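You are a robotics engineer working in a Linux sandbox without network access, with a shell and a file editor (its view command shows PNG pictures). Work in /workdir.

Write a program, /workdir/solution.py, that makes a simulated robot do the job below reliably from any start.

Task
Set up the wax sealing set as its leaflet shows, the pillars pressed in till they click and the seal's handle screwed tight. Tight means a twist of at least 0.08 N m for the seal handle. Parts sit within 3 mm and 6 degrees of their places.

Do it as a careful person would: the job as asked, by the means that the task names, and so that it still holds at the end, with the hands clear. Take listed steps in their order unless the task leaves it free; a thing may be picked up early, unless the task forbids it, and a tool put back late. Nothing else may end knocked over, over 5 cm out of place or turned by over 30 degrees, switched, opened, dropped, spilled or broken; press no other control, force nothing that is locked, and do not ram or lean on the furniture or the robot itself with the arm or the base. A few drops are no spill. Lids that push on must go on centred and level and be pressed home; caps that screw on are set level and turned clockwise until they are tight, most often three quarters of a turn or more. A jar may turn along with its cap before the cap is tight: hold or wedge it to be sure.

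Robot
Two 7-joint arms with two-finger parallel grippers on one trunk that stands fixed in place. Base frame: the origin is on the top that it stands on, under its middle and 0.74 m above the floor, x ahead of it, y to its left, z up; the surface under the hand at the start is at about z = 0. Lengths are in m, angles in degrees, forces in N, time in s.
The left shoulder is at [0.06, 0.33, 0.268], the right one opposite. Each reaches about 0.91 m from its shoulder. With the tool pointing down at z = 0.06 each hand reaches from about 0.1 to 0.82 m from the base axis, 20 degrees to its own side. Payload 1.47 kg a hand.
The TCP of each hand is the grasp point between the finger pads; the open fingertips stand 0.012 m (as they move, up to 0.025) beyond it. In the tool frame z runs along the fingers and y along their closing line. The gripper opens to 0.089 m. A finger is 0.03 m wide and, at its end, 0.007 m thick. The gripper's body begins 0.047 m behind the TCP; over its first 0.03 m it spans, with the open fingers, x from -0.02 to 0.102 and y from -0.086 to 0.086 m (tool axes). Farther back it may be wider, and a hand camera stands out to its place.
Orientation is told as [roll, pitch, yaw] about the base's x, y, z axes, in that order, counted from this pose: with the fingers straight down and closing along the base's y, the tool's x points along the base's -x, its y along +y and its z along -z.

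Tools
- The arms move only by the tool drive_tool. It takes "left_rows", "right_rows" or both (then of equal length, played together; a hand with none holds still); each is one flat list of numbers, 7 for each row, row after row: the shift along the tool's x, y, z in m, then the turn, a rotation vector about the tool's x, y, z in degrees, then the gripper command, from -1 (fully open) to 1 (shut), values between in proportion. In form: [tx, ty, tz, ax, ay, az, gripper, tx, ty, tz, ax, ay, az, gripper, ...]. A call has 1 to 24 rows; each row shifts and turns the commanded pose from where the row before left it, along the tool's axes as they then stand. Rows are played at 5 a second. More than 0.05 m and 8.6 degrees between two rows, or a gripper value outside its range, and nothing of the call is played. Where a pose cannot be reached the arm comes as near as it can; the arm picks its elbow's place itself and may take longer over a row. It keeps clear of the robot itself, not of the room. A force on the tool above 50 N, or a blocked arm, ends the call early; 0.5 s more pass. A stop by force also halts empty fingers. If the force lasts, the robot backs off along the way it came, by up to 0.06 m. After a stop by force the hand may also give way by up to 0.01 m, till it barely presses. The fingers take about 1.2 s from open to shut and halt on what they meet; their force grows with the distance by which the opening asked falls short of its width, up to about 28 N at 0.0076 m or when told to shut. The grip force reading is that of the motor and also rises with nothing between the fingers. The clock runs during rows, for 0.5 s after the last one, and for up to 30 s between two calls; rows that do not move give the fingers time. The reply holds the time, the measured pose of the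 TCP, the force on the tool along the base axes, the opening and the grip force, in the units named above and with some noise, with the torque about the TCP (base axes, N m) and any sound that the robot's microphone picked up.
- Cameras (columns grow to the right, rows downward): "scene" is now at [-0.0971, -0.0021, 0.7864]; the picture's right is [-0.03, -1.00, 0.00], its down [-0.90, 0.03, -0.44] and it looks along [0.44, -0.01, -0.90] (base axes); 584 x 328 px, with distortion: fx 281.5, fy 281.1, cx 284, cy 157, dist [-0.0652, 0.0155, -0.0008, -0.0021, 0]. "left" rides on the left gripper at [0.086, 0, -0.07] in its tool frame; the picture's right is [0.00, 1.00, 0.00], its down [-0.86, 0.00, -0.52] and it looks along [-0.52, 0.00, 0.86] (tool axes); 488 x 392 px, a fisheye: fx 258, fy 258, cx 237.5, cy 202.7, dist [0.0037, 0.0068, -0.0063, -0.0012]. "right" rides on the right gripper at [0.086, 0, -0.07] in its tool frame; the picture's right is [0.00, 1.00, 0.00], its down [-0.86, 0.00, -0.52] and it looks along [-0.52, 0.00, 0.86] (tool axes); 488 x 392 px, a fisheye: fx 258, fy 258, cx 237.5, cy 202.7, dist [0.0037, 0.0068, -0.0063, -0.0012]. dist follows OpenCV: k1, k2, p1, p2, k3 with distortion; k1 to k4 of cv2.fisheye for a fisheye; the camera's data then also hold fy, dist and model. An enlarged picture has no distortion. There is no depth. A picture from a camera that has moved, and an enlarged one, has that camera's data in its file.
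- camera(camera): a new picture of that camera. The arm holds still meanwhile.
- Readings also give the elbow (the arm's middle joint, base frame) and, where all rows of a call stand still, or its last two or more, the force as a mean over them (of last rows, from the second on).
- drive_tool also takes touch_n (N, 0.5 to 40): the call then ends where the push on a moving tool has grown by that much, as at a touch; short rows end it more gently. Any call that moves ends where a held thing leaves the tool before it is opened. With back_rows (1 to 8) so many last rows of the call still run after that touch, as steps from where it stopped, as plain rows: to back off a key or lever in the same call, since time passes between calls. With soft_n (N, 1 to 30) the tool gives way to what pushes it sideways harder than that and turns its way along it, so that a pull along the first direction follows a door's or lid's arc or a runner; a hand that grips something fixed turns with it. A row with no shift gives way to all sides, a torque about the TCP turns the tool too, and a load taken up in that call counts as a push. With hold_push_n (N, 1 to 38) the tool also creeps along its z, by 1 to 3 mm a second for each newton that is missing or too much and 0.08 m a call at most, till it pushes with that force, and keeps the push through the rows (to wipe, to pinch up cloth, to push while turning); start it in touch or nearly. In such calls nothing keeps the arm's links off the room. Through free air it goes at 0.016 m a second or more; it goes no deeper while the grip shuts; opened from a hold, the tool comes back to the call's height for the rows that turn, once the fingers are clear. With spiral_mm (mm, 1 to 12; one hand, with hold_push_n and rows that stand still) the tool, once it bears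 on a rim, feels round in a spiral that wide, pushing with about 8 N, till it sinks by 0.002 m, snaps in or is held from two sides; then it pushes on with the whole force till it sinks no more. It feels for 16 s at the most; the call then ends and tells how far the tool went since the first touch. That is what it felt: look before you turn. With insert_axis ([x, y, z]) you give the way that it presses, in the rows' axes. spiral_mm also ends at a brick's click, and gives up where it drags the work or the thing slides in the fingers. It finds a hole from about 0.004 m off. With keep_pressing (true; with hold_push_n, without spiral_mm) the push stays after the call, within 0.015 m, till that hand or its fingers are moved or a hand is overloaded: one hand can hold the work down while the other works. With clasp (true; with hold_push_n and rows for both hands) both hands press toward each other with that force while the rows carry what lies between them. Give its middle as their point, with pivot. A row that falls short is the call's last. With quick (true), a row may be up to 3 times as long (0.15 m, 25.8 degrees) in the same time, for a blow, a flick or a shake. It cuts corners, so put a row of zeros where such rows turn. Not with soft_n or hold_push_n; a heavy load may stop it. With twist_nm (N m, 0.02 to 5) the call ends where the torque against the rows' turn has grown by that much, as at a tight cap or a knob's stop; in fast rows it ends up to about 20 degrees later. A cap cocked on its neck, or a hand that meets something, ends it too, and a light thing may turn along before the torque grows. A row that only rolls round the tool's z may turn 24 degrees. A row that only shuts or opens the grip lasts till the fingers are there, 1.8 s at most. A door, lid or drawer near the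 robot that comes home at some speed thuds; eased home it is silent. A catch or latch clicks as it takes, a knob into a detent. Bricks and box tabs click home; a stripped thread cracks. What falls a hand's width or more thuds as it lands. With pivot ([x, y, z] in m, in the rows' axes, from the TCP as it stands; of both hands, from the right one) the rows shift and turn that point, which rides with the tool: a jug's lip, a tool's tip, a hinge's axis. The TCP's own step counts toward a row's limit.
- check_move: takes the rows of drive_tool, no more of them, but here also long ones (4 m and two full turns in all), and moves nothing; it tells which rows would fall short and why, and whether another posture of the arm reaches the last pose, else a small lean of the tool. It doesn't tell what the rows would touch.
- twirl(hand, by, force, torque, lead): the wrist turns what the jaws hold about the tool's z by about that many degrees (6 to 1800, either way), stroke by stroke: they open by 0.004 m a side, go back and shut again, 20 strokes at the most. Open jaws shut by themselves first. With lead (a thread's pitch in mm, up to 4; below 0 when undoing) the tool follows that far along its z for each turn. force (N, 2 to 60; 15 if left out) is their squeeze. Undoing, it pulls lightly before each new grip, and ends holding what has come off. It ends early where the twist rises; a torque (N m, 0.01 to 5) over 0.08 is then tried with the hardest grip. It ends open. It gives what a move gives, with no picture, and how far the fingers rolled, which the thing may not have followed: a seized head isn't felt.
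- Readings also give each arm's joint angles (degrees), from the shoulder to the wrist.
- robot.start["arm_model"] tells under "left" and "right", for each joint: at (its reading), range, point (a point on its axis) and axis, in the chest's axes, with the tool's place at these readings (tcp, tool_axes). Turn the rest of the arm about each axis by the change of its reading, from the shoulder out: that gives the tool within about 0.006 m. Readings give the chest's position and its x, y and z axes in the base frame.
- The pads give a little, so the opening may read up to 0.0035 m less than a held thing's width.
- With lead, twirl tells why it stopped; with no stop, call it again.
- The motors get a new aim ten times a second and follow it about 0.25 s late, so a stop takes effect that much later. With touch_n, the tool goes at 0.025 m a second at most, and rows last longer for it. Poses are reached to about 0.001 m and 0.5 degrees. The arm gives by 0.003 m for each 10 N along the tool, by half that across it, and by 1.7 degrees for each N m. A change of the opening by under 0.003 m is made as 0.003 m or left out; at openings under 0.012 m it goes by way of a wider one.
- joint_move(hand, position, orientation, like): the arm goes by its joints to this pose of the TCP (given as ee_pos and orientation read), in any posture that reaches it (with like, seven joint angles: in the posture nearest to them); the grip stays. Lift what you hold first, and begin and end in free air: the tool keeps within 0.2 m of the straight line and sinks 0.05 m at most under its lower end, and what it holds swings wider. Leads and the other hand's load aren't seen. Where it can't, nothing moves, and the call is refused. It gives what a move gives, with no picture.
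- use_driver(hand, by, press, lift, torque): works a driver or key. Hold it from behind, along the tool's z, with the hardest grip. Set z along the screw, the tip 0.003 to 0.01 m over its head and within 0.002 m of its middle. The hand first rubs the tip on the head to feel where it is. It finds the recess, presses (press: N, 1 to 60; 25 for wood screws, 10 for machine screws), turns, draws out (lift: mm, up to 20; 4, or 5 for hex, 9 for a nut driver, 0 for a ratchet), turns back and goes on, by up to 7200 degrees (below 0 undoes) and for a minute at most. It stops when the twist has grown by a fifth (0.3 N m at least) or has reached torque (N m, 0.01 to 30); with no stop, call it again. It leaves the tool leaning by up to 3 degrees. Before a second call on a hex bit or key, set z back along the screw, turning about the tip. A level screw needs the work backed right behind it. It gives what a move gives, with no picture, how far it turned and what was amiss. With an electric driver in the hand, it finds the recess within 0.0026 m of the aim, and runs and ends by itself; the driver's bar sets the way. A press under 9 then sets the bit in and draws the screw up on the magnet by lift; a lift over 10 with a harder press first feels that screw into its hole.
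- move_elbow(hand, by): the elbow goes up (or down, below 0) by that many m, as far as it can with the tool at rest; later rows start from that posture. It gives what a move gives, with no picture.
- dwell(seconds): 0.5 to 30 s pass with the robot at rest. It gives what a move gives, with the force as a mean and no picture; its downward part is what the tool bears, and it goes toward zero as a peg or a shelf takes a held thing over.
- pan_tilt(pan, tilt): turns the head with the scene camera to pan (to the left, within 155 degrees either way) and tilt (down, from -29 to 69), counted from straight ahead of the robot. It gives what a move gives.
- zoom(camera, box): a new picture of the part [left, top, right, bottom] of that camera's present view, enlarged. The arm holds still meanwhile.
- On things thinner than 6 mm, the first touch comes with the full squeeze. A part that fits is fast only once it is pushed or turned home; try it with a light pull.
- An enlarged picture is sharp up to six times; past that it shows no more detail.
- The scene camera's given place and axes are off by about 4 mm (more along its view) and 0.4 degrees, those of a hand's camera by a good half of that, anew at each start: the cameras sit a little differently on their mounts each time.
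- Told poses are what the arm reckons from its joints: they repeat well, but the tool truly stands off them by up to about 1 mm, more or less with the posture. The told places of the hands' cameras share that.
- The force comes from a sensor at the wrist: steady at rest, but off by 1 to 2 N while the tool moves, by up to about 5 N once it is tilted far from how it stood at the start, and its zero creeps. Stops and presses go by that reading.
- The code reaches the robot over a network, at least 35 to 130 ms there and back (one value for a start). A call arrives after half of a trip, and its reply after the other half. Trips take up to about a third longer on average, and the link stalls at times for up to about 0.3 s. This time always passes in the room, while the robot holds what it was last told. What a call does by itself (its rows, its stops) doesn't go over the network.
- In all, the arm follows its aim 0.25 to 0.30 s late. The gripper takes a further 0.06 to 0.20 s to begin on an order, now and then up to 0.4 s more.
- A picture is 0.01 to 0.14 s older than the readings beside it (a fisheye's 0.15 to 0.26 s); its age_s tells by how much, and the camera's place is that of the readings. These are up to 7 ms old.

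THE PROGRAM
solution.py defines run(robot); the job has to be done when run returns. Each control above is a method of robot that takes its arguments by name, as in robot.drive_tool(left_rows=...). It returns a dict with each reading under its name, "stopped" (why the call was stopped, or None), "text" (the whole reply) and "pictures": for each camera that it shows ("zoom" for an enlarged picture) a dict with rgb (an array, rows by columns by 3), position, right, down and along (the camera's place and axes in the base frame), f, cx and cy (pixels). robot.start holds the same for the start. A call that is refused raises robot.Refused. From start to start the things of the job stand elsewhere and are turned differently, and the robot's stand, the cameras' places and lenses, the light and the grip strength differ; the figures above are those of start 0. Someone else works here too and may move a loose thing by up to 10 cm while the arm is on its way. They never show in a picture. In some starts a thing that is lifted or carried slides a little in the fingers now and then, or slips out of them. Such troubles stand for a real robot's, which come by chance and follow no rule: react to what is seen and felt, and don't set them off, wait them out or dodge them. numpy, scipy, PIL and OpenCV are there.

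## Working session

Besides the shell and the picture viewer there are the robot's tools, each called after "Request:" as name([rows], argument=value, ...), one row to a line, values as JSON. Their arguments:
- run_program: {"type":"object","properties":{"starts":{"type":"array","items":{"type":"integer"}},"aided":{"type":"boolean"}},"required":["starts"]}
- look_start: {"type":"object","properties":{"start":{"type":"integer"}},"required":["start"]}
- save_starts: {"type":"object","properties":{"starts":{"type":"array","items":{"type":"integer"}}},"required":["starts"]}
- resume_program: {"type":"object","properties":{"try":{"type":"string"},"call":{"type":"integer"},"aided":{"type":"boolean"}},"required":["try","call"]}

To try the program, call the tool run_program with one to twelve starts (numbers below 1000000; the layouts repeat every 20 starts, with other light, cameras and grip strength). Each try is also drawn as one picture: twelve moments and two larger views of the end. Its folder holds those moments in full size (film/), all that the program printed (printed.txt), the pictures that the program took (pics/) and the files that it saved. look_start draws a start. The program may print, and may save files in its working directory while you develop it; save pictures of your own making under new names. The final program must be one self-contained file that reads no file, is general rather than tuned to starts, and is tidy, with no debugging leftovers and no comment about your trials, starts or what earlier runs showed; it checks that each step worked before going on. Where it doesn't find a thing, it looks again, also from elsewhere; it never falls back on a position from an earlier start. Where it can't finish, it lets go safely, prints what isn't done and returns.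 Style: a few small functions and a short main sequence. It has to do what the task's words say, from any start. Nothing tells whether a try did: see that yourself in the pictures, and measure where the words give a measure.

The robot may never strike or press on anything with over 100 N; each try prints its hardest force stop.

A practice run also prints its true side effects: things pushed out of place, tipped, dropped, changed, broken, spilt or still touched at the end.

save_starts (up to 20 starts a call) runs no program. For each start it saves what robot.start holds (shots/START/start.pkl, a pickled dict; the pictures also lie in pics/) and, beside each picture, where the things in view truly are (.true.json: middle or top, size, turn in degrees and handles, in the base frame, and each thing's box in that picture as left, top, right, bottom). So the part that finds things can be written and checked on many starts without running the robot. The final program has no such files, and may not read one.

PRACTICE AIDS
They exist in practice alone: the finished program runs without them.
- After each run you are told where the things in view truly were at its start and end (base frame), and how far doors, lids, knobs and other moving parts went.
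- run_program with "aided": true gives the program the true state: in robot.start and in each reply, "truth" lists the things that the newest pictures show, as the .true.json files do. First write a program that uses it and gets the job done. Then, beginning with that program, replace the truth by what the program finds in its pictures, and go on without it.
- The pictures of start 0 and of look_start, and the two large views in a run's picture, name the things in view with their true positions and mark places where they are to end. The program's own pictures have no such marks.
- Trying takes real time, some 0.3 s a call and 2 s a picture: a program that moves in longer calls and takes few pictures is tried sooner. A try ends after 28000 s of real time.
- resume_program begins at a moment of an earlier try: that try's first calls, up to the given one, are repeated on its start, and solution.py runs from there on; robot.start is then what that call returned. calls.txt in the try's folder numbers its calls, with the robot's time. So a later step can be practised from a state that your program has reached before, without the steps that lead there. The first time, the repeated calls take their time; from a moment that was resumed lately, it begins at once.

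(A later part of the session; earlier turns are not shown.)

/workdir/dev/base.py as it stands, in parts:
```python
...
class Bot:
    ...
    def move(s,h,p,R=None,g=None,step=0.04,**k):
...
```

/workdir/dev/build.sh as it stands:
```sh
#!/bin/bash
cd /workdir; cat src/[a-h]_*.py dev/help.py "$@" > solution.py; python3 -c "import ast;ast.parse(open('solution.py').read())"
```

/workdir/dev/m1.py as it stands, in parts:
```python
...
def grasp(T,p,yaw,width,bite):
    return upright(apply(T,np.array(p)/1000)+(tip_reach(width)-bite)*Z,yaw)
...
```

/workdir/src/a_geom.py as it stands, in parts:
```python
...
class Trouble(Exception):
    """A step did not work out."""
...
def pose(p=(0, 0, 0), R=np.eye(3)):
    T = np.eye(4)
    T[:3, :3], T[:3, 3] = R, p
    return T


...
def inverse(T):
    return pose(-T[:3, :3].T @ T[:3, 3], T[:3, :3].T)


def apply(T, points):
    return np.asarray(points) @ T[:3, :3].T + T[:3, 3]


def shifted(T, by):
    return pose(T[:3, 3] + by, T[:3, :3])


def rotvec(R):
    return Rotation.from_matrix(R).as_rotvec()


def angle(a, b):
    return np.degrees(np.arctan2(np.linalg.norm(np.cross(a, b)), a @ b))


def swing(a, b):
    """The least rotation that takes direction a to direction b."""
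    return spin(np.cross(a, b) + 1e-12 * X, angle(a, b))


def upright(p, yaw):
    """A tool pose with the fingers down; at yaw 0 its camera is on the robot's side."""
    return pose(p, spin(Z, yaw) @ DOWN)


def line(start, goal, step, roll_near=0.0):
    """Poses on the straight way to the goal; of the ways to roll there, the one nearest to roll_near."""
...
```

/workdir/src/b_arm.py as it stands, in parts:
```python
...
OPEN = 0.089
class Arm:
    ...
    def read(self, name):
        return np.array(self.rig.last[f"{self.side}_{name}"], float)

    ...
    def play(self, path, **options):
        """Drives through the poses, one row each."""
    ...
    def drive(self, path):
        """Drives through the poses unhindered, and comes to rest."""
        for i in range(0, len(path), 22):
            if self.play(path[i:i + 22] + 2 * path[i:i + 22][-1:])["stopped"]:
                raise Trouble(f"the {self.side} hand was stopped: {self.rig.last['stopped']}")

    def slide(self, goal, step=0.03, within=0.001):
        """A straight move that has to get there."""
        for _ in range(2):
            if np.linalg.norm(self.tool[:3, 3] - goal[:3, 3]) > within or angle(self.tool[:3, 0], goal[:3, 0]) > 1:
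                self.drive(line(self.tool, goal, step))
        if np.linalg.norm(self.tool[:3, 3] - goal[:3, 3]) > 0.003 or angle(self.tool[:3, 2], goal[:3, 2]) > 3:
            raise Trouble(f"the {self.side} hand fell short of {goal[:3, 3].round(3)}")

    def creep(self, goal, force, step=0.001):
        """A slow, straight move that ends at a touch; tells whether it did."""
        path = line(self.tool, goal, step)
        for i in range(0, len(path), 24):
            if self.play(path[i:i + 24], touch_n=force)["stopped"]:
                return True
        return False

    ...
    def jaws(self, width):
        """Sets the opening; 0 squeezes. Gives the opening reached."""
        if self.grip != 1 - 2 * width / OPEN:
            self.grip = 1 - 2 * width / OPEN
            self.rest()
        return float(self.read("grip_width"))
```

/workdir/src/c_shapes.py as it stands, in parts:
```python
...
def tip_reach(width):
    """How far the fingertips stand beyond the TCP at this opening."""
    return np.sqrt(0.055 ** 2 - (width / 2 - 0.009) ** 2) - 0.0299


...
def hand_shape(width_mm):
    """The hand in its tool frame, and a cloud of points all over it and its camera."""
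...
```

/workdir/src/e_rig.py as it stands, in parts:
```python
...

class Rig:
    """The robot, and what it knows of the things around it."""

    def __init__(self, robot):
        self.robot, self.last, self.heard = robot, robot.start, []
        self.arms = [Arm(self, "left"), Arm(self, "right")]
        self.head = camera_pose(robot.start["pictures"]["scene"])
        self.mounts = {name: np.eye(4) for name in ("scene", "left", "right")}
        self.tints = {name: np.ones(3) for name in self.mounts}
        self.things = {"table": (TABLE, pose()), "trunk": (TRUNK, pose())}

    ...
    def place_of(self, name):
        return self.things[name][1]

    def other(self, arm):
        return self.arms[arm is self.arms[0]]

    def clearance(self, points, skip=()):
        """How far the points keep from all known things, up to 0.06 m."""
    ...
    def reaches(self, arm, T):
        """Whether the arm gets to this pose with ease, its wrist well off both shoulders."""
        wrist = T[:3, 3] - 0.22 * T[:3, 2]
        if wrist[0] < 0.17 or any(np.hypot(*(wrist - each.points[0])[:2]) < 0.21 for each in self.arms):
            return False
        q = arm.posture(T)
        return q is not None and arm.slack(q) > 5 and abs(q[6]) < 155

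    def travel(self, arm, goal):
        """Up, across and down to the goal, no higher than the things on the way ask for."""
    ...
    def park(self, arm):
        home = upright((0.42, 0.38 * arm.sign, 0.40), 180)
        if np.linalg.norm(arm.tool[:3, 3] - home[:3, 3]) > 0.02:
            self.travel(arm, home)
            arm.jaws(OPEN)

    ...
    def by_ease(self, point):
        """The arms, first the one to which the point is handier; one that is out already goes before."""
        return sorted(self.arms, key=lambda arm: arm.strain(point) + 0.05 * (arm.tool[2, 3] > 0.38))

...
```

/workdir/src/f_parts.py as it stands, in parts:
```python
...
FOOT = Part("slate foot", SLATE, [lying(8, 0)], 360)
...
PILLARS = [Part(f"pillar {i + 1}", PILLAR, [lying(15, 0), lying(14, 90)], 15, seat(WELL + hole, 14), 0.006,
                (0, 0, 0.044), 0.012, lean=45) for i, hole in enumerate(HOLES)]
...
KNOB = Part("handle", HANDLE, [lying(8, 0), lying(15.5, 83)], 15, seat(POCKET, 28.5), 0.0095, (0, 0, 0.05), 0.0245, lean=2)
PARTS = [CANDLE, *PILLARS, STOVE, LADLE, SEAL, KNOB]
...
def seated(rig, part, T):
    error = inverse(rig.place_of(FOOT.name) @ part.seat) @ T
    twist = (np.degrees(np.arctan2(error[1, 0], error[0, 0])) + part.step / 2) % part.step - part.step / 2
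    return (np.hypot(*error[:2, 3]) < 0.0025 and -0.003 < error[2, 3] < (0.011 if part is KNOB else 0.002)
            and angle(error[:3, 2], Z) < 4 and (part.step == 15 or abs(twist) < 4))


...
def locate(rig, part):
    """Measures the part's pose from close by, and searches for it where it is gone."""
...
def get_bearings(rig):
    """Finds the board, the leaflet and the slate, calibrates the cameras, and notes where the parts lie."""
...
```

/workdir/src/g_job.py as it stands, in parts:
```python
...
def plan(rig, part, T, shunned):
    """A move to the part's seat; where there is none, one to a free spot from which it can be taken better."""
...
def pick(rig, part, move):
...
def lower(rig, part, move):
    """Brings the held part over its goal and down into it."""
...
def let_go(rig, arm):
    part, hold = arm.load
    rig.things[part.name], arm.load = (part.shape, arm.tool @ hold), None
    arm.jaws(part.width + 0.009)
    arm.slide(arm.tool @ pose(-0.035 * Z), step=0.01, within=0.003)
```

```bash
cd /workdir; cat src/f_parts.py src/g_job.py dev/m2.py dev/help.py
```

```text
# ---------------------------------------------------------------- the parts

@dataclass
class Part:
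    """A part of the set; lengths in m, angles in degrees."""
    name: str
    shape: Shape
    rests: list                   # how it may lie about, first the way it goes in
    step: int                     # the least turn about its z that leaves it the same; 15 for round ones
    seat: np.ndarray = None       # its place on the slate
    entry: float = 0.0            # how far above the seat it begins to go in
    pinch: tuple = None           # the point to grip
    width: float = 0.0
    lean: int = 15                # how far the tool may lean when it is put in
    feels: bool = True            # whether its hole may be felt for


def seat(at, z, yaw=0):
    return pose(np.r_[at, z] / 1000, spin(Z, yaw))


def lying(z, tilt):
    return pose(z * Z / 1000, spin(Y, tilt))


FOOT = Part("slate foot", SLATE, [lying(8, 0)], 360)
CANDLE = Part("tea light", TEA_LIGHT, [lying(8, 0)], 15, seat(WELL, 15), 0.005, (0, 0, 0.012), 0.038)
PILLARS = [Part(f"pillar {i + 1}", PILLAR, [lying(15, 0), lying(14, 90)], 15, seat(WELL + hole, 14), 0.006,
                (0, 0, 0.044), 0.012, lean=45) for i, hole in enumerate(HOLES)]
STOVE = Part("stove plate", PLATE, [lying(16, 0), lying(8, 0)], 180, seat(WELL, 70), 0.006, (0, 0, 0.004), 0.056, lean=10)
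LADLE = Part("spoon", SPOON, [lying(8, 4), lying(13, 0)], 360, seat(WELL, 67, 180), 0.011, (0.074, 0, 0.013), 0.012,
             lean=45, feels=False)
SEAL = Part("die", DIE, [lying(8, 0), lying(20, 90)], 90, seat(POCKET, 15), 0.005, (0, 0, 0.0095), 0.024)
KNOB = Part("handle", HANDLE, [lying(8, 0), lying(15.5, 83)], 15, seat(POCKET, 28.5), 0.0095, (0, 0, 0.05), 0.0245, lean=2)
PARTS = [CANDLE, *PILLARS, STOVE, LADLE, SEAL, KNOB]


def tidied(part, T):
    """The same pose, turned about the part's own axis so that its y is as level as its symmetry allows."""
    if angle(T[:3, 2], Z) < 0.5:
        return T
    turns = range(0, 360, 1 if part.step == 15 else part.step)
    return min((T @ turn(Z, a) for a in turns), key=lambda same: same[2, 0])


def seated(rig, part, T):
    error = inverse(rig.place_of(FOOT.name) @ part.seat) @ T
    twist = (np.degrees(np.arctan2(error[1, 0], error[0, 0])) + part.step / 2) % part.step - part.step / 2
    return (np.hypot(*error[:2, 3]) < 0.0025 and -0.003 < error[2, 3] < (0.011 if part is KNOB else 0.002)
            and angle(error[:3, 2], Z) < 4 and (part.step == 15 or abs(twist) < 4))


# ---------------------------------------------------------------- finding things

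def facing(turns, middles):
    return (turns[:, 0, 1] > 0.96) & (middles[:, 0] < 0.8)


def find_furniture(rig, view):
    """The board and the leaflet behind it, roughly, from the head."""
    wobble = np.array([0.012, 0.012, 0, 0, 0, 2])
    for name, shape in (("board", BOARD), ("leaflet", LEAFLET)):
        starts = [search(shape, [view], [pose()], facing, wobble) for _ in range(4)]
        if max(merit for _, merit in starts) < 0.3:
            raise Trouble(f"the {name} is not in sight")
        rig.things[name] = shape, best_fit(shape, [view], [T for T, _ in starts], 2 * wobble, 40, doubt=LEVEL, reach=0.02)[0]
    rig.things["holders"] = HOLDERS, rig.place_of("board")


def balance(rig, camera, view):
    """Takes a camera's colour cast out, by the board's green."""
    spots = apply(rig.place_of("board"), box(range(-300, 301, 10), range(-110, 111, 10), (8,)))
    light = np.log(view.sample(view.pixels(spots)[None])[0] + 4)
    light = light[np.isfinite(light).all(1)]
    if len(light) > 50:
        rig.tints[camera] = rig.tints[camera] * np.exp(np.median(light - light[:, 1:2], 0) - (-0.04, 0, -0.12))


def spot(rig, part, views, least=0.6):
    """Notes where the views show the part, roughly; tells whether they do."""
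    def allowed(turns, middles):
        x, y, z = apply(inverse(rig.place_of("board")), middles).T
        return (abs(x) < 0.5) & (abs(y) < 0.3) & (middles[:, 0] > 0.03) & (z > 0) & (z < 0.11)
    reach = 0.001 + 0.04 * part.shape.radius
    T, merit = search(part.shape, views, part.rests, allowed, np.array([reach, reach, 0.002, 1, 1, 10]))
    if merit >= least:
        rig.things[part.name] = part.shape, T
        for view in views:
            view.discount(part.shape, T)
    return merit >= least


def views_from_elsewhere(rig):
    """Close views of the board and the top around it, a stretch at a time."""
    for x in (0, -0.17, 0.17, -0.33, 0.33):
        target = apply(rig.place_of("board"), (x, 0, 0.01))
        yield rig.look(rig.by_ease(target), target, 0.2, None, 2)


def sought(rig, part):
    """Each time round, notes another place where the part may be."""
    if part.name in rig.things:
        yield
    for views in chain(map(Rig.survey, [rig] * 2), views_from_elsewhere(rig)):
        if spot(rig, part, views, 0.45):
            yield


def close_fit(part, views, T):
    """The part's exact pose near T, and the part of its edges that the views bear out."""
    def near(turns, middles):
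        return np.linalg.norm(middles - apply(T, part.shape.middle), axis=1) < 0.03
    rests = [pose(T[2, 3] * Z, T[:3, :3])] + part.rests
    found = [search(part.shape, views, rests, near, np.array([0.002, 0.002, 0.003, 8, 8, 10])) for _ in range(2)]
    starts = [T] + [start for start, _ in found]
    if part is FOOT:
        starts += [start @ turn(Z, 180) for start in starts]
    wobble = np.array([0.001] * 3 + [0.2 / part.shape.radius] * 3)
    T, score = best_fit(part.shape, views, starts, wobble, 24)
    T, score = best_fit(part.shape, views, [T], wobble / 2, 8)
    if angle(T[:3, 2], Z) < 3:
        middle, R = apply(T, part.shape.middle), swing(T[:3, 2], Z) @ T[:3, :3]
        T, score = fit(part.shape, views, pose(middle - R @ part.shape.middle, R), FREE[:3] + LEVEL[3:], 0.0015)
    return T, score * (max(merit for _, merit in found) > 0.3)


def locate(rig, part):
    """Measures the part's pose from close by, and searches for it where it is gone."""
    for _ in sought(rig, part):
        shape, T = rig.things[part.name]
        middle = apply(T, shape.middle)
        views = rig.look(rig.by_ease(middle), middle, shape.radius + 0.02, part.name, 2)
        T, score = close_fit(part, views, T)
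        if score > 0.33:
            rig.things[part.name] = shape, tidied(part, T)
            return rig.place_of(part.name)
        del rig.things[part.name]
    raise Trouble(f"the {part.name} is nowhere to be seen")


def calibrate(rig, arm):
    """Finds how a hand's camera really sits, from three views of the slate."""
    for _ in sought(rig, FOOT):
        views = rig.look([arm], apply(rig.place_of(FOOT.name), 0.02 * Z), 0.115, FOOT.name, 3)
        balance(rig, arm.side, views[0])
        del rig.things[FOOT.name]
        if not spot(rig, FOOT, views):
            continue
        T, results = rig.place_of(FOOT.name), []
        for yaw in np.arctan2(T[1, 0], T[0, 0]) * 180 / np.pi + np.array([0, 180, 2, 182, -2, 178]):
            for view in views:
                view.camera = view.told
            start = pose((*T[:2, 3], 0.008), spin(Z, yaw))
            results.append((*fit(SLATE, views, start, LEVEL, 0.008, mount_doubt=MOUNT), inverse(views[0].told) @ views[0].camera))
        T, score, mount = max(results, key=lambda result: result[1])
        if score > 0.55:
            rig.things[FOOT.name], rig.mounts[arm.side] = (SLATE, T), mount
            return
        del rig.things[FOOT.name]
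    raise Trouble("the slate foot is nowhere to be seen")


def get_bearings(rig):
    """Finds the board, the leaflet and the slate, calibrates the cameras, and notes where the parts lie."""
    for arm in rig.arms:
        rig.park(arm)
    rig.call("pan_tilt", pan=0, tilt=65)
    rig.head = camera_pose(rig.call("camera", camera="scene")["pictures"]["scene"])
    wide = rig.picture("scene", box((100, 680), (-500, 450), (0, 150)))
    find_furniture(rig, wide)
    balance(rig, "scene", wide)
    for arm in rig.arms:
        calibrate(rig, arm)
    views = rig.survey()
    board = fit(BOARD, views[2:], rig.place_of("board"), LEVEL, 0.014)[0]
    rig.things.update(board=(BOARD, board), holders=(HOLDERS, board))
    fit(BOARD, views[:2], board, FIXED, 0.014, mount_doubt=MOUNT)
    rig.mounts["scene"] = inverse(views[0].told) @ views[0].camera
    wide.camera = wide.told @ rig.mounts["scene"]
    rig.things["leaflet"] = LEAFLET, fit(LEAFLET, [wide] + views[2:], rig.place_of("leaflet"), LEVEL, 0.014)[0]
    for part in (STOVE, CANDLE, LADLE, KNOB, SEAL, *PILLARS):
        spot(rig, part, views)


# ---------------------------------------------------------------- planning a move

@dataclass
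class Move:
    arm: Arm
    grasp: np.ndarray             # the tool's pose in the part's frame
    opening: float
    goal: np.ndarray              # the part's pose at the end
    final: bool


def grasps(part, T):
    """Tool poses in the part's frame, each with its bite; a leaning pad has its low corner near the pinch."""
    frames = [spin(Z, a) @ DOWN for a in range(0, 360, min(part.step, 180))]
    if part is LADLE:
        frames = [spin(X, a) @ R for a in range(0, 360, 15) for R in frames]
    for frame, lean in product(frames, np.arange(-180, 180, 7.5)):
        R = frame @ spin(Y, lean)
        if angle(T[:3, :3] @ R[:, 2], -Z) < 61:
            for bite in (0.01, 0.007, 0.005, 0.003):
                yield pose(part.pinch + R @ (0.011 * T[2, :3] @ R[:, 0], 0, bite - tip_reach(part.width)), R), bite


def room(rig, part, tool, opening):
    """Whether the hand, shut on the part or opened, has room at this pose and on its way back from there."""
    shut, opened = (hand_shape(round(1000 * w)).cloud for w in (part.width, opening))
    return all(rig.clearance(apply(tool, cloud), [part.name]) > 0.001 for cloud in (shut, opened, opened - 0.02 * Z))


def transfer(rig, part, T, goals, final, shunned):
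    """The handiest way for one hand to take the part from T to one of the goals, which all lie the same way up."""
    options, ends = [], (T, goals[0])
    for (grasp, bite), arm in product(grasps(part, T), rig.arms):
        leans = [angle((end @ grasp)[:3, 2], -Z) for end in ends]
        if leans[1] < (part.lean + 1 if final else 61):
            blind = part is LADLE and grasp[0, 0] > 0
            cost = np.dot(leans, leans) / 400 - 400 * bite + 5 * blind + 8 * sum(arm.strain(end[:3, 3]) for end in ends)
            options.append((cost + np.linalg.norm(rotvec(arm.tool[:3, :3].T @ (T @ grasp)[:3, :3])) / 4, grasp, arm))
    usable = {}

    def fits(arm, tool, opening):
        key = arm, opening, (tool.round(3) + 0.0).tobytes()
        if key not in usable:
            usable[key] = (not any(arm is who and np.abs(tool - bad).max() < 0.2 for who, bad in shunned)
                           and room(rig, part, tool, opening) and rig.reaches(arm, tool)
                           and rig.reaches(arm, tool @ pose(-0.04 * Z)))
        return usable[key]

    options.sort(key=lambda option: option[0])
    for _, grasp, arm in options:
        opening = next((part.width + gap for gap in (0.018, 0.009) if fits(arm, T @ grasp, part.width + gap)), None)
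        for goal in sorted(goals, key=lambda goal: -(goal @ grasp)[0, 0]) if opening else ():
            if fits(arm, goal @ grasp, part.width + 0.009):
                return Move(arm, grasp, opening, goal, final)
    return None


def free_spots(rig, part):
    """Points on the board with room around them for the part and the fingers, the handiest first."""
    spots = apply(rig.place_of("board"), box(range(-270, 271, 15), range(-90, 91, 15), (8,)))
    reach = (0.06 if part in (LADLE, STOVE) else 0.035) + 0.015

    def cost(point):
        free = rig.clearance(around(point + 0.01 * Z, reach / 2), [part.name, "board", "table"]) + reach / 2
        near = min(np.hypot(*(point - arm.points[0])[:2]) for arm in rig.arms)
        return 30 * max(0, reach + 0.01 - free) + 4 * max(0, 0.3 - near) + abs(point[0] - 0.29) + 0.3 * abs(point[1])

    chosen = []
    for point in sorted(spots, key=cost):
        if len(chosen) < 3 and all(np.linalg.norm(point - earlier) > 0.07 for earlier in chosen):
            chosen.append(point)
    return chosen


def plan(rig, part, T, shunned):
    """A move to the part's seat; where there is none, one to a free spot from which it can be taken better."""
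    home = rig.place_of(FOOT.name) @ part.seat
    move = transfer(rig, part, T, [home @ turn(Z, a) for a in range(0, 360, part.step)], True, shunned)
    for rest, point in () if move else product(part.rests[part in PILLARS:], free_spots(rig, part)):
        lowest = (part.shape.corners @ rest[2, :3]).min()
        centred = pose(-(rest[:3, :3] @ part.shape.middle) * (1, 1, 0) - lowest * Z, rest[:3, :3])
        move = move or transfer(rig, part, T, [pose(point, spin(Z, a)) @ centred for a in range(0, 360, 30)], False, shunned)
    if not move:
        raise Trouble(f"the {part.name} can't be gripped where it lies")
    return move


# ---------------------------------------------------------------- handling

def holds(arm, part):
    return part.width - 0.004 < arm.read("grip_width") < part.width + 0.002


def pick(rig, part, move):
    arm, T = move.arm, rig.place_of(part.name)
    rig.park(rig.other(arm))
    rig.travel(arm, T @ move.grasp @ pose(-0.04 * Z))
    view = rig.picture(arm.side, around(apply(T, part.shape.middle), part.shape.radius + 0.01), part.name)
    T, score = fit(part.shape, [view], T, (0.002, 0.002, 1e-5, 0.01, 0.01, 0.3), 0.003)
    if score < 0.3:
        raise Trouble(f"the {part.name} is no longer where it was")
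    arm.jaws(move.opening)
    arm.slide(T @ move.grasp @ pose(-0.03 * Z), within=0.0005)
    if arm.creep(T @ move.grasp, 5, 0.002) and np.linalg.norm((arm.tool - T @ move.grasp)[:3, 3]) > 0.0015:
        raise Trouble(f"the fingers met something at the {part.name}")
    arm.jaws(0)
    if not holds(arm, part):
        raise Trouble(f"the fingers missed the {part.name}")
    hold = inverse(arm.tool) @ T
    hold = pose(R=swing(hold[:3, :3] @ move.grasp[:3, 1], Y)) @ hold
    arm.load = part, shifted(hold, (inverse(arm.tool) @ T - hold)[:3] @ (*part.pinch, 1))
    arm.load = part, shifted(arm.load[1], -apply(arm.load[1], part.pinch)[1] * Y)
    del rig.things[part.name]
    arm.slide(shifted(arm.tool, (0.006 + part.entry) * Z), step=0.005, within=0.003)


def check_hold(rig, arm):
    """Measures anew how the part sits in the fingers: a little aside, or further down where it slid."""
    part, hold = arm.load
    if not holds(arm, part):
        raise Trouble(f"the {part.name} slipped out of the fingers")
    T, level = arm.tool @ hold, swing(arm.tool[:3, 2], -Z) @ arm.tool[:3, :3]
    views = [rig.picture(arm.side, around(apply(T, part.shape.middle), part.shape.radius + 0.01), part.name)]
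    seen, score = fit(part.shape, views, T, (0.002, 0.0003, 1e-5, 0.01, 0.01, 0.01), 0.002, level)
    slid, better = best_fit(part.shape, views, [shifted(T, -d * Z) for d in (0, 0.004, 0.008)], 0, 0,
                            doubt=(0.0001, 0.0003, 0.005, 0.01, 5, 0.01), axes=level)
    note('hold', part.name, mm(inverse(T) @ seen), round(score, 2), 'slid', mm(inverse(T) @ slid), deg(inverse(T) @ slid), round(better, 2))
    if better > score + 0.1 or np.linalg.norm((seen - T)[:3, 3]) > 0.0015:
        seen, score = slid, better
    if score < 0.25:
        raise Trouble(f"the {part.name} has shifted in the fingers")
    arm.load = part, inverse(arm.tool) @ seen


def check_foot(rig, arm):
    """Measures the slate anew with the camera that also sees the held part; gives the shift since the last time."""
    T = rig.place_of(FOOT.name)
    view = rig.picture(arm.side, apply(T, SLATE.corners), FOOT.name)
    seen, score = fit(SLATE, [view], T, (0.005, 0.005, 1e-5, 0.01, 0.01, 3))
    note('foot', mm(inverse(T) @ seen), round(score, 2))
    if score < 0.4:
        raise Trouble("the slate foot is no longer where it was")
    rig.things[FOOT.name] = SLATE, seen
    return seen @ inverse(T)


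def lower(rig, part, move):
    """Brings the held part over its goal and down into it."""
    arm, goal, entry = move.arm, move.goal, part.entry * move.final
    rig.travel(arm, shifted(goal @ inverse(arm.load[1]), (entry + 0.014) * Z))
    check_hold(rig, arm)
    if move.final:
        move.goal = goal = check_foot(rig, arm) @ goal
    tool = goal @ inverse(arm.load[1])
    arm.slide(shifted(tool, (entry + 0.004) * Z), within=0.0003)
    arm.creep(shifted(tool, -0.003 * part.feels * Z), 3)
    note('touch', mm(inverse(goal) @ arm.tool @ arm.load[1]))
    if move.final and part.feels and (arm.tool - tool)[2, 3] > 0.002:
        r = arm.rest(5, hold_push_n=8, spiral_mm=4, insert_axis=(-arm.tool[2, :3]).tolist())
        note('spiral', mm(inverse(goal) @ arm.tool @ arm.load[1]), r['stopped'][:110])
    if not holds(arm, part):
        raise Trouble(f"the {part.name} slipped out of the fingers")


def let_go(rig, arm):
    part, hold = arm.load
    rig.things[part.name], arm.load = (part.shape, arm.tool @ hold), None
    arm.jaws(part.width + 0.009)
    arm.slide(arm.tool @ pose(-0.035 * Z), step=0.01, within=0.003)

def say(arm,tag):
    L=arm.rig.last; h=arm.side
    note(' ',tag,L['time_s'],'z',L[h+'_ee_pos'],'w',L[h+'_grip_width'],'F',L[h+'_wrist_force'],'M',L[h+'_ft_torque'],(L['stopped'] or '')[:150],arm.rig.heard)
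def run(robot):
    g=Rig(robot); t0=time.process_time()
    get_bearings(g); note('bearings',time.process_time()-t0,{k:mm(v[1]) for k,v in g.things.items()})
    for part in PARTS:
        for attempt in range(4):
            t0=time.process_time(); T=locate(g,part); note('==',part.name,mm(T),round(angle(T[:3,2],Z),1),'seat',mm(inverse(g.place_of(FOOT.name)@part.seat)@T),round(time.process_time()-t0,1))
            if seated(g,part,T): break
            t0=time.process_time(); m=plan(g,part,T,[]); note('plan',m.arm.side,m.final,mm(m.grasp),deg(m.grasp@pose(R=DOWN)),m.opening,mm(m.goal),round(time.process_time()-t0,1))
            pick(g,part,m); lower(g,part,m); arm=m.arm; say(arm,'down')
            if part is KNOB and m.final:
                r=g.call('twirl',hand=arm.side,by=720,force=20,torque=0.12,lead=0.8); note(r['text']); arm.grip=1-2*float(arm.read('grip_width'))/OPEN
            let_go(g,arm)
            if part in PILLARS:
                arm.jaws(0); top=apply(m.goal,0.062*Z)+tip_reach(0)*Z
                arm.slide(pose(top+0.004*Z,arm.tool[:3,:3])); arm.creep(pose(top-0.003*Z,arm.tool[:3,:3]),3); say(arm,'on top '+str(top))
                arm.rest(10,hold_push_n=38); say(arm,'pressed')
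                arm.slide(pose(top+0.03*Z,arm.tool[:3,:3]),within=.003); say(arm,'up')
    for a in g.arms: g.park(a)


import pickle, time
def save(pic,name): pickle.dump(pic,open(name+'.pkl','wb'))
def mm(T): return (T[:3,3]*1000).round(1)
def deg(T): return np.degrees(rotvec(T[:3,:3])).round(1)
LOG=[]
def note(*a): LOG.append(' '.join(str(x) for x in a)); open('log.txt','a').write(LOG[-1]+'\n')
def truth(rig,name): return [t for t in rig.robot.start['truth'] if t['name']==name]
```

```bash
cd /workdir; ls runs/018_start0; grep -n -i "heard\|snap\|pop\|click" runs/018_start0/*.txt | head; sed -n 85,125p runs/018_start0/calls.txt | cut -c1-220; cat runs/018_start0/printed.txt | tail -20; ls runs
```

```text
calls.txt
film
film.png
log.txt
pics
printed.txt
solution.py
85 141.0 s joint_move
86 142.8 s drive_tool
87 144.1 s joint_move
88 146.1 s drive_tool
89 147.3 s drive_tool
90 150.3 s drive_tool
91 151.5 s drive_tool
92 151.5 s zoom
93 155.0 s drive_tool
94 155.1 s zoom
95 160.4 s drive_tool
96 163.4 s drive_tool
97 164.8 s joint_move
98 167.1 s drive_tool
99 167.4 s zoom
100 169.1 s drive_tool
101 170.3 s drive_tool
102 171.5 s drive_tool
103 175.3 s drive_tool
104 176.7 s drive_tool
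105 178.2 s drive_tool
106 179.4 s drive_tool
107 181.2 s drive_tool
108 181.3 s zoom
109 181.5 s zoom
110 182.8 s drive_tool
111 184.0 s drive_tool
112 186.3 s drive_tool
113 189.0 s drive_tool
114 190.2 s drive_tool
115 192.0 s drive_tool
116 193.4 s drive_tool
117 194.6 s drive_tool
118 196.3 s drive_tool
119 198.9 s drive_tool
120 200.3 s drive_tool
121 201.5 s drive_tool
122 202.7 s drive_tool
123 204.8 s drive_tool
124 204.9 s zoom
125 208.4 s drive_tool
Traceback (most recent call last):
  File "solution.py", line 1031, in run
    pick(g,part,m); lower(g,part,m); arm=m.arm; say(arm,'down')
                    ~~~~~^^^^^^^^^^
  File "solution.py", line 1000, in lower
    note('spiral', mm(inverse(goal) @ arm.tool @ arm.load[1]), r['stopped'][:110])
                                                               ~~~~~~~~~~~~^^^^^^
TypeError: 'NoneType' object is not subscriptable
002_start0
003_start0
004_start0
005_start0
006_start0
007_start0
007_start9
008_start0
009_start0
010_start0
011_start0
012_start1
012_start12
012_start15
012_start17
012_start2
012_start7
012_start8
012_start9
013_start1
013_start2
013_start9
014_start0
015_start0
016_start0
017_start12
017_start16
017_start9
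018_start0
```

```bash
cd /workdir; grep -l -i "snap" runs/*/*.txt; grep -h -i -B3 -A1 "snap" runs/01[0-6]*/log.txt runs/01[0-6]*/printed.txt 2>/dev/null | cut -c1-260 | head -60
```

```text
runs/015_start0/printed.txt
right_joint angles: [-10.8, -20.4, 1.9, 109.2, 1.0, 91.4, -8.9]
right_elbow: [0.0079, -0.3179
push20 [0.2941, 0.07, 0.0798] [0.3, -1.3, 178.8] 0.0121 [-1.3, 5.9, 19.6] ['time_s: 149.8'] ['stopped', 'text', 'time_s', 'pictures']
push38 [0.2943, 0.0705, 0.0534] [0.1, -0.9, 179.0] 0.0121 [-4.8, 13.2, 39.9] ['time_s: 152.4', 'heard: snap'] 
push2 [0.2932, 0.0705, 0.055] [0.4, -1.1, 178.7] 0.0121 [4.4, 0.6, 1.0] ['time_s: 154.6', 'heard: pop'] 
```

```bash
cd /workdir; cat runs/015_start0/printed.txt | cut -c1-250 | tail -40; cat runs/016_start0/printed.txt | cut -c1-250 | tail -30; cp solution.py dev/sol_018.py
cat > solution.py <<'EOF'
import numpy as np
from scipy.spatial.transform import Rotation
DOWN=np.diag([-1.,1,-1])
def run(robot):
    h='right'; L=robot.start
    print(list(L.keys()))
    def R(): return Rotation.from_euler('xyz',L[h+'_orientation'],degrees=True).as_matrix()@DOWN
    def show(t): print(t,L['time_s'],L[h+'_ee_pos'],L[h+'_orientation'],L[h+'_wrist_force'],L[h+'_ft_torque'],L['stopped'],[l for l in L['text'].split('\n') if 'heard' in l])
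    p0=np.array(L[h+'_ee_pos']); show('0')
    for i in range(18):
        p=np.array(L[h+'_ee_pos']); d=np.r_[(p0-p)[:2],-0.001]
        L=robot.drive_tool(right_rows=[*map(float,R().T@d),0,0,0,1]+[0,0,0,0,0,0,1]*3); show(i)
        if L[h+'_wrist_force'][2]>44: break
EOF
```

```text
['right_ft_torque', 'right_grip_width', 'right_gripper_force', 'right_joint angles', 'right_elbow', "left joints allow a turn about the tool's z of", 'chest position', 'chest axes', 'head pan, tilt', 'stopped in row 11 (left hand)', 'pictures', 'arm_
time_s: 147.2
left_ee_pos: [0.2925, 0.071, 0.0808]
left_orientation: [0.6, -1.4, 178.8]
left_wrist_force: [0.9, -0.2, 0.7]
left_ft_torque: [0.02, 0.03, 0.01]
left_grip_width: 0.0121
left_gripper_force: 27.9
left_joint angles: [15.2, -8.5, 33.2, 152.3, 10.5, 35.9, 38.4]
left_elbow: [0.0529, 0.302, 0.5639]
right_ee_pos: [0.4191, -0.3811, 0.3984]
right_orientation: [-0.3, -0.2, 180.0]
right_wrist_force: [0.1, -0.1, 0.4]
right_ft_torque: [0.02, 0.02, 0.01]
right_grip_width: 0.0889
right_gripper_force: 0.1
right_joint angles: [-10.8, -20.4, 1.9, 109.2, 1.0, 91.4, -8.9]
right_elbow: [0.0079, -0.3179
push20 [0.2941, 0.07, 0.0798] [0.3, -1.3, 178.8] 0.0121 [-1.3, 5.9, 19.6] ['time_s: 149.8'] ['stopped', 'text', 'time_s', 'pictures']
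push38 [0.2943, 0.0705, 0.0534] [0.1, -0.9, 179.0] 0.0121 [-4.8, 13.2, 39.9] ['time_s: 152.4', 'heard: snap'] 
push2 [0.2932, 0.0705, 0.055] [0.4, -1.1, 178.7] 0.0121 [4.4, 0.6, 1.0] ['time_s: 154.6', 'heard: pop'] 
open [0.2931, 0.0712, 0.0546] [0.3, -1.1, 178.7] 0.0238 [1.1, 2.1, 0.7] ['time_s: 156.2'] 
up [0.2914, 0.0711, 0.1031] [0.3, -1.5, 178.6] 0.0238 [0.4, -0.4, -0.5] ['time_s: 157.1'] 
rest [0.2923, 0.0705, 0.1036] [0.4, -1.5, 178.6] 0.0238 [0.4, -0.6, -0.4] ['time_s: 158.1'] 
rest [0.2751, 0.0386, 0.061] [0.0, -1.6, 178.3] 0.0371 [-0.2, -0.4, -0.2] ['time_s: 84.2'] None
spiral [0.2719, 0.04, 0.0552] [0.0, -1.6, 178.3] 0.0371 [0.8, -1.2, 0.8] ['time_s: 88.4', 'the left tool went since the first touch: [-0.0027, 0.0015, -0.0053]', 'stopped in row 5 (left hand): it sank and bears again, or is held from two sides; the c
rest [0.2719, 0.04, 0.0553] [0.0, -1.6, 178.3] 0.0371 [0.6, -1.0, 0.2] ['time_s: 89.4'] None
open [0.2719, 0.04, 0.0552] [0.0, -1.6, 178.3] 0.0511 [0.4, -0.5, -0.1] ['time_s: 90.6'] None
up [0.2733, 0.0395, 0.1057] [0.1, -1.5, 178.3] 0.0511 [0.6, -0.3, -0.6] ['time_s: 91.5'] None
rest [0.2734, 0.0395, 0.1053] [0.0, -1.6, 178.3] 0.0511 [0.2, -0.2, -0.6] ['time_s: 92.3'] None
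rest [0.2733, 0.0395, 0.1052] [0.0, -1.6, 178.3] 0.0511 [0.2, -0.3, -0.7] ['time_s: 93.1'] None
rest [0.2734, 0.0395, 0.1053] [0.0, -1.6, 178.3] 0.0511 [0.3, -0.3, -0.6] ['time_s: 93.9'] None
```

Request:
resume_program(try="018_start0", call=118)

```text
start 0: the program ran to its end; ended at 221 s after 18 calls; force stops 0; side effects: seal pillar3 is still touched; picture: runs/019_start0/film.png
truly, at the start (base frame, m): slate foot middle [0.27, 0.006, 0.018], turned -92.0 degrees; tea light middle [0.174, -0.065, 0.016], turned 78.0 degrees; stove plate middle [0.257, 0.241, 0.02], turned -92.0 degrees; melting spoon middle [0.394, -0.027, 0.015], turned 100.0 degrees; seal die middle [0.198, -0.214, 0.02], turned -129.0 degrees; brass pillar middle [0.357, 0.274, 0.046], turned -92.0 degrees; brass pillar middle [0.356, 0.229, 0.046], turned -92.0 degrees; brass pillar middle [0.355, 0.184, 0.046], turned -92.0 degrees; brass pillar middle [0.354, 0.139, 0.046], turned -92.0 degrees; seal handle middle [0.212, -0.288, 0.019], turned 165.0 degrees; sealing leaflet middle [0.558, 0.049, 0.133], turned -89.0 degrees; sealing project board middle [0.29, 0.006, 0.012], turned -92.0 degrees; painting cloth middle [0.311, 0.507, 0.02], its own corners [[0.293, 0.504, 0.001], [0.252, 0.426, 0.007], [0.356, 0.477, 0.001], [0.405, 0.613, 0.018]], 29% lying open
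truly, at the end (base frame, m): slate foot middle [0.27, 0.006, 0.018], turned -92.0 degrees; tea light middle [0.271, 0.04, 0.031], turned 162.0 degrees; stove plate middle [0.257, 0.241, 0.02], turned -92.0 degrees; melting spoon middle [0.394, -0.027, 0.015], turned 100.0 degrees; seal die middle [0.198, -0.214, 0.02], turned -129.0 degrees; brass pillar middle [0.357, 0.274, 0.046], turned -92.0 degrees; brass pillar middle [0.356, 0.229, 0.046], turned -92.0 degrees; brass pillar middle [0.355, 0.184, 0.046], turned -92.0 degrees; brass pillar middle [0.253, 0.073, 0.052], turned -87.0 degrees; seal handle middle [0.212, -0.288, 0.019], turned 165.0 degrees; sealing project board middle [0.29, 0.006, 0.012], turned -92.0 degrees; sealing leaflet middle [0.558, 0.049, 0.133], turned -89.0 degrees; painting cloth middle [0.311, 0.507, 0.02], its own corners [[0.293, 0.504, 0.001], [0.252, 0.426, 0.007], [0.356, 0.477, 0.001], [0.405, 0.613, 0.018]], 29% lying open
['stopped', 'text', 'time_s', 'left_ee_pos', 'left_orientation', 'left_wrist_force', 'left_ft_torque', 'left_grip_width', 'left_gripper_force', 'left_joint angles', 'left_elbow', 'right_ee_pos', 'right_orientation', 'right_wrist_force', 'right_ft_torque', 'right_grip_width', 'right_gripper_force', 'right_joint angles', 'right_elbow', "right joints allow a turn about the tool's z of", 'chest position', 'chest axes', 'head pan, tilt', 'stopped in row 6 (right hand)', 'pictures', 'arm_model']
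0 196.3 [0.2535, 0.072, 0.1085] [-0.1, 0.2, 178.7] [0.4, 0.1, 1.0] [-0.01, 0.05, 0.01] stopped in row 6 (right hand): the force on the tool changed by as much as was asked; the commanded pose now lies on the row's line, as far along as the tool got []
0 197.7 [0.2537, 0.0722, 0.1084] [-0.2, 0.2, 178.7] [0.6, -0.3, 3.0] [0.03, 0.08, 0.01] None []
1 199.1 [0.2539, 0.0717, 0.1084] [-0.2, 0.3, 178.7] [0.2, -0.1, 4.6] [0.03, 0.05, 0.01] None []
2 200.5 [0.2533, 0.0729, 0.1083] [-0.3, 0.3, 178.7] [0.4, -0.5, 6.3] [0.04, 0.05, 0.01] None []
3 201.8 [0.254, 0.0722, 0.1082] [-0.4, 0.3, 178.7] [0.1, -0.2, 7.9] [0.03, 0.05, 0.01] None []
4 203.2 [0.2537, 0.0727, 0.1081] [-0.5, 0.4, 178.7] [0.4, -0.2, 9.5] [0.04, 0.08, 0.01] None []
5 204.6 [0.2539, 0.073, 0.1084] [-0.6, 0.4, 178.7] [0.3, -0.1, 11.0] [0.01, 0.06, 0.01] None []
6 206.0 [0.2537, 0.0723, 0.1083] [-0.7, 0.5, 178.7] [0.5, 0.1, 12.8] [0.03, 0.09, 0.01] None []
7 207.4 [0.2531, 0.0722, 0.1084] [-0.7, 0.5, 178.7] [0.4, 0.0, 12.8] [0.04, 0.06, 0.01] None []
8 208.7 [0.2539, 0.0725, 0.1082] [-0.7, 0.5, 178.7] [0.3, 0.1, 14.1] [0.02, 0.06, 0.01] None []
9 210.1 [0.2538, 0.0723, 0.1082] [-0.8, 0.6, 178.7] [0.4, 0.0, 15.8] [0.05, 0.08, 0.01] None []
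10 211.5 [0.2539, 0.0726, 0.1081] [-0.9, 0.6, 178.7] [0.3, 0.0, 17.1] [0.05, 0.08, 0.01] None []
11 212.9 [0.2532, 0.0722, 0.1079] [-1.0, 0.7, 178.7] [0.4, 0.1, 18.8] [0.05, 0.07, 0.01] None []
12 214.3 [0.2537, 0.0724, 0.1079] [-1.1, 0.7, 178.7] [0.2, 0.1, 20.3] [0.07, 0.06, 0.0] None []
13 215.6 [0.2537, 0.0723, 0.1078] [-1.2, 0.7, 178.7] [0.2, 0.2, 21.7] [0.07, 0.06, 0.01] None []
14 217.0 [0.2537, 0.0725, 0.1077] [-1.3, 0.8, 178.7] [0.3, 0.5, 23.2] [0.06, 0.07, 0.01] None []
15 218.4 [0.2536, 0.0718, 0.107] [-1.2, 0.7, 178.7] [-0.1, -0.1, 23.8] [0.05, 0.08, 0.01] None ['heard: snap']
16 219.8 [0.2536, 0.0718, 0.107] [-1.2, 0.8, 178.7] [-0.3, -1.3, 25.7] [0.05, 0.11, 0.02] None []
17 221.2 [0.2536, 0.0718, 0.107] [-1.2, 0.8, 178.7] [-1.0, -2.4, 27.9] [0.03, 0.09, 0.02] None []
```

```bash
cd /workdir; python3 - <<'EOF'
import re
p='src/g_job.py'; s=open(p).read()
s=s.replace("r['stopped'][:110])","str(r['stopped'])[:70])")
old=s[s.index("    hold = inverse(arm.tool) @ T\n"):s.index("    del rig.things[part.name]\n    arm.slide(shifted(arm.tool, (0.006")]
new='''    hold = inverse(arm.tool) @ T
    squared = swing(hold[:3, :3] @ move.grasp[:3, 1], Y) @ hold[:3, :3]
    arm.load = part, pose(apply(hold, part.pinch) * (1, 0, 1) - squared @ part.pinch, squared)
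'''
s=s.replace(old,new)
open(p,'w').write(s)
EOF
cat > src/h_main.py <<'EOF'


# ---------------------------------------------------------------- fastening

def from_above(rig, part, point, opening):
    """An arm and a pose with the fingers straight down at the point."""
    for arm in rig.by_ease(point):
        for yaw in sorted(range(0, 360, 30), key=lambda yaw: -arm.tool[:3, 0] @ upright(point, yaw)[:3, 0]):
            tool = upright(point, yaw)
            if rig.reaches(arm, tool) and rig.clearance(apply(tool, hand_shape(opening).cloud), [part.name]) > 0.001:
                return arm, tool
    raise Trouble(f"no hand gets over the {part.name}")


def press(rig, part):
    """Pushes a pillar down with shut fingers until it clicks. The arm gives sideways under load, which would
    cock the pillar, so each step also takes that drift back."""
    arm, tool = from_above(rig, part, apply(rig.place_of(part.name), (0.062 + tip_reach(0)) * Z), 0)
    rig.park(rig.other(arm))
    rig.travel(arm, shifted(tool, 0.02 * Z))
    arm.jaws(0)
    arm.slide(shifted(tool, 0.004 * Z), within=0.0005)
    if not arm.creep(shifted(tool, -0.003 * Z), 3):
        raise Trouble(f"the fingers missed the top of {part.name}")
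    start, zero, steps = arm.tool, arm.read("wrist_force")[2], []
    while part.name not in rig.fast and arm.read("wrist_force")[2] - zero < 42 and len(steps) < 40:
        steps.append((start - arm.tool)[:3, 3] * (1, 1, 0) - 0.0015 * Z)
        if "snap" in sounds(arm.play([shifted(arm.tool, steps[-1])] * 3)):
            rig.fast.add(part.name)
    note('pressed', len(steps), arm.read('wrist_force'), mm(inverse(start) @ arm.tool), part.name in rig.fast)
    arm.drive(line(arm.tool, shifted(arm.tool, -sum(steps)), 0.005))
    arm.slide(shifted(tool, 0.02 * Z), within=0.003)
EOF
python3 - <<'EOF'
p='/workdir/src/e_rig.py'; s=open(p).read()
s=s.replace('''        self.heard += re.findall(r"\\w+", " ".join(re.findall(r"^heard: (.*)", reply["text"], re.M)))\n''','')
s=s.replace("self.robot, self.last, self.heard = robot, robot.start, []","self.robot, self.last, self.fast = robot, robot.start, set()")
s=s.replace('''class Rig:''','''def sounds(reply):
    return " ".join(re.findall(r"^heard: (.*)", reply["text"], re.M))


class Rig:''')
open(p,'w').write(s)
EOF
cat > dev/help.py <<'EOF'


import pickle, time
def save(pic,name): pickle.dump(pic,open(name+'.pkl','wb'))
def mm(T): return (T[:3,3]*1000).round(1)
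def deg(T): return np.degrees(rotvec(T[:3,:3])).round(1)
LOG=[]; CALLS=[0]
def note(*a): open('log.txt','a').write(f'[{CALLS[0]}] '+' '.join(str(x) for x in a)+'\n')
def truth(rig,name): return [t for t in rig.robot.start['truth'] if t['name']==name]
_call=Rig.call
def call(self,name,**o):
    CALLS[0]+=1
    r=_call(self,name,**o)
    if sounds(r): note('HEARD',sounds(r),name)
    return r
Rig.call=call
SHAPES={k:v for k,v in globals().items() if isinstance(v,Shape)}
def checkpoint(g,tag):
    names={id(v):k for k,v in SHAPES.items()}
    pickle.dump(dict(things={k:(names[id(s)],T) for k,(s,T) in g.things.items()},mounts=g.mounts,tints=g.tints,head=g.head,fast=g.fast,start=g.robot.start,
        arms=[(a.grip,a.load and (a.load[0].name,a.load[1])) for a in g.arms],calls=CALLS[0]),open(f'ck_{CALLS[0]}.pkl','wb'))
    note('CHECKPOINT',tag)
def restore(robot,path):
    D=pickle.load(open(path,'rb')); now=robot.start; robot.start=D['start']; g=Rig(robot); g.last=now if 'left_ee_pos' in now else robot.dwell(seconds=0.5)
    g.things={k:(SHAPES[s],T) for k,(s,T) in D['things'].items()}; g.mounts,g.tints,g.head,g.fast=D['mounts'],D['tints'],D['head'],D['fast']; CALLS[0]=D['calls']
    for a,(grip,load) in zip(g.arms,D['arms']):
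        a.grip=grip; a.load=load and (next(p for p in PARTS if p.name==load[0]),load[1])
    return g
def say(arm,tag):
    L=arm.rig.last; h=arm.side
    note(' ',tag,L['time_s'],'z',L[h+'_ee_pos'],'w',L[h+'_grip_width'],'F',L[h+'_wrist_force'],'M',L[h+'_ft_torque'],(L['stopped'] or '')[:90])
EOF
cat > dev/m2.py <<'EOF'

RESUME=None
def run(robot):
    t0=time.process_time()
    if RESUME: g=restore(robot,RESUME[0])
    else:
        g=Rig(robot); get_bearings(g); note('bearings',time.process_time()-t0,{k:mm(v[1]) for k,v in g.things.items()})
    for part in PARTS[RESUME[1] if RESUME else 0:]:
        checkpoint(g,part.name)
        for attempt in range(4):
            t0=time.process_time(); T=locate(g,part); note('==',part.name,mm(T),round(angle(T[:3,2],Z),1),'seat',mm(inverse(g.place_of(FOOT.name)@part.seat)@T),round(time.process_time()-t0,1))
            if seated(g,part,T):
                if part in PILLARS: press(g,part)
                break
            t0=time.process_time(); m=plan(g,part,T,[]); note('plan',m.arm.side,m.final,mm(m.grasp),deg(m.grasp@pose(R=DOWN)),m.opening,mm(m.goal),round(time.process_time()-t0,1))
            pick(g,part,m); lower(g,part,m); arm=m.arm; say(arm,'down')
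            if part is KNOB and m.final:
                checkpoint(g,'before twirl')
                r=g.call('twirl',hand=arm.side,by=720,force=20,torque=0.12,lead=0.8); note(r['text']); arm.grip=1-2*float(arm.read('grip_width'))/OPEN
            let_go(g,arm)
    for a in g.arms: g.park(a)
EOF
dev/build.sh dev/m2.py
```

```text
(no output)
```

Request:
run_program(starts=[0])

```text
start 0: the program crashed; ended at 505 s after 324 calls; force stops 0; side effects: seal plate is still touched; picture: runs/020_start0/film.png
truly, at the start (base frame, m): slate foot middle [0.27, 0.006, 0.018], turned -92.0 degrees; tea light middle [0.174, -0.065, 0.016], turned 78.0 degrees; stove plate middle [0.257, 0.241, 0.02], turned -92.0 degrees; melting spoon middle [0.394, -0.027, 0.015], turned 100.0 degrees; seal die middle [0.198, -0.214, 0.02], turned -129.0 degrees; brass pillar middle [0.357, 0.274, 0.046], turned -92.0 degrees; brass pillar middle [0.356, 0.229, 0.046], turned -92.0 degrees; brass pillar middle [0.355, 0.184, 0.046], turned -92.0 degrees; brass pillar middle [0.354, 0.139, 0.046], turned -92.0 degrees; seal handle middle [0.212, -0.288, 0.019], turned 165.0 degrees; sealing leaflet middle [0.558, 0.049, 0.133], turned -89.0 degrees; sealing project board middle [0.29, 0.006, 0.012], turned -92.0 degrees; painting cloth middle [0.311, 0.507, 0.02], its own corners [[0.293, 0.504, 0.001], [0.252, 0.426, 0.007], [0.356, 0.477, 0.001], [0.405, 0.613, 0.018]], 29% lying open
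truly, at the end (base frame, m): slate foot middle [0.27, 0.006, 0.018], turned -92.0 degrees; tea light middle [0.271, 0.04, 0.031], turned 161.0 degrees; stove plate middle [0.272, 0.041, 0.103], turned -92.0 degrees; melting spoon middle [0.394, -0.027, 0.015], turned 100.0 degrees; seal die middle [0.198, -0.214, 0.02], turned -129.0 degrees; brass pillar middle [0.289, 0.008, 0.052], turned -91.0 degrees; brass pillar middle [0.251, 0.009, 0.052], turned -100.0 degrees; brass pillar middle [0.291, 0.072, 0.052], turned 177.0 degrees; brass pillar middle [0.253, 0.073, 0.052], turned -93.0 degrees; seal handle middle [0.212, -0.289, 0.019], turned -143.0 degrees; sealing project board middle [0.29, 0.006, 0.012], turned -92.0 degrees; sealing leaflet middle [0.558, 0.049, 0.133], turned -89.0 degrees; painting cloth middle [0.311, 0.507, 0.02], its own corners [[0.293, 0.504, 0.001], [0.252, 0.426, 0.007], [0.356, 0.477, 0.001], [0.405, 0.613, 0.018]], 29% lying open
Traceback (most recent call last):
  File "solution.py", line 1090, in run
    pick(g,part,m); lower(g,part,m); arm=m.arm; say(arm,'down')
                    ~~~~~^^^^^^^^^^
  File "solution.py", line 995, in lower
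    move.goal = goal = check_foot(rig, arm) @ goal
                       ~~~~~~~~~~^^^^^^^^^^
  File "solution.py", line 984, in check_foot
    raise Trouble("the slate foot is no longer where it was")
<run_path>.Trouble: the slate foot is no longer where it was
```

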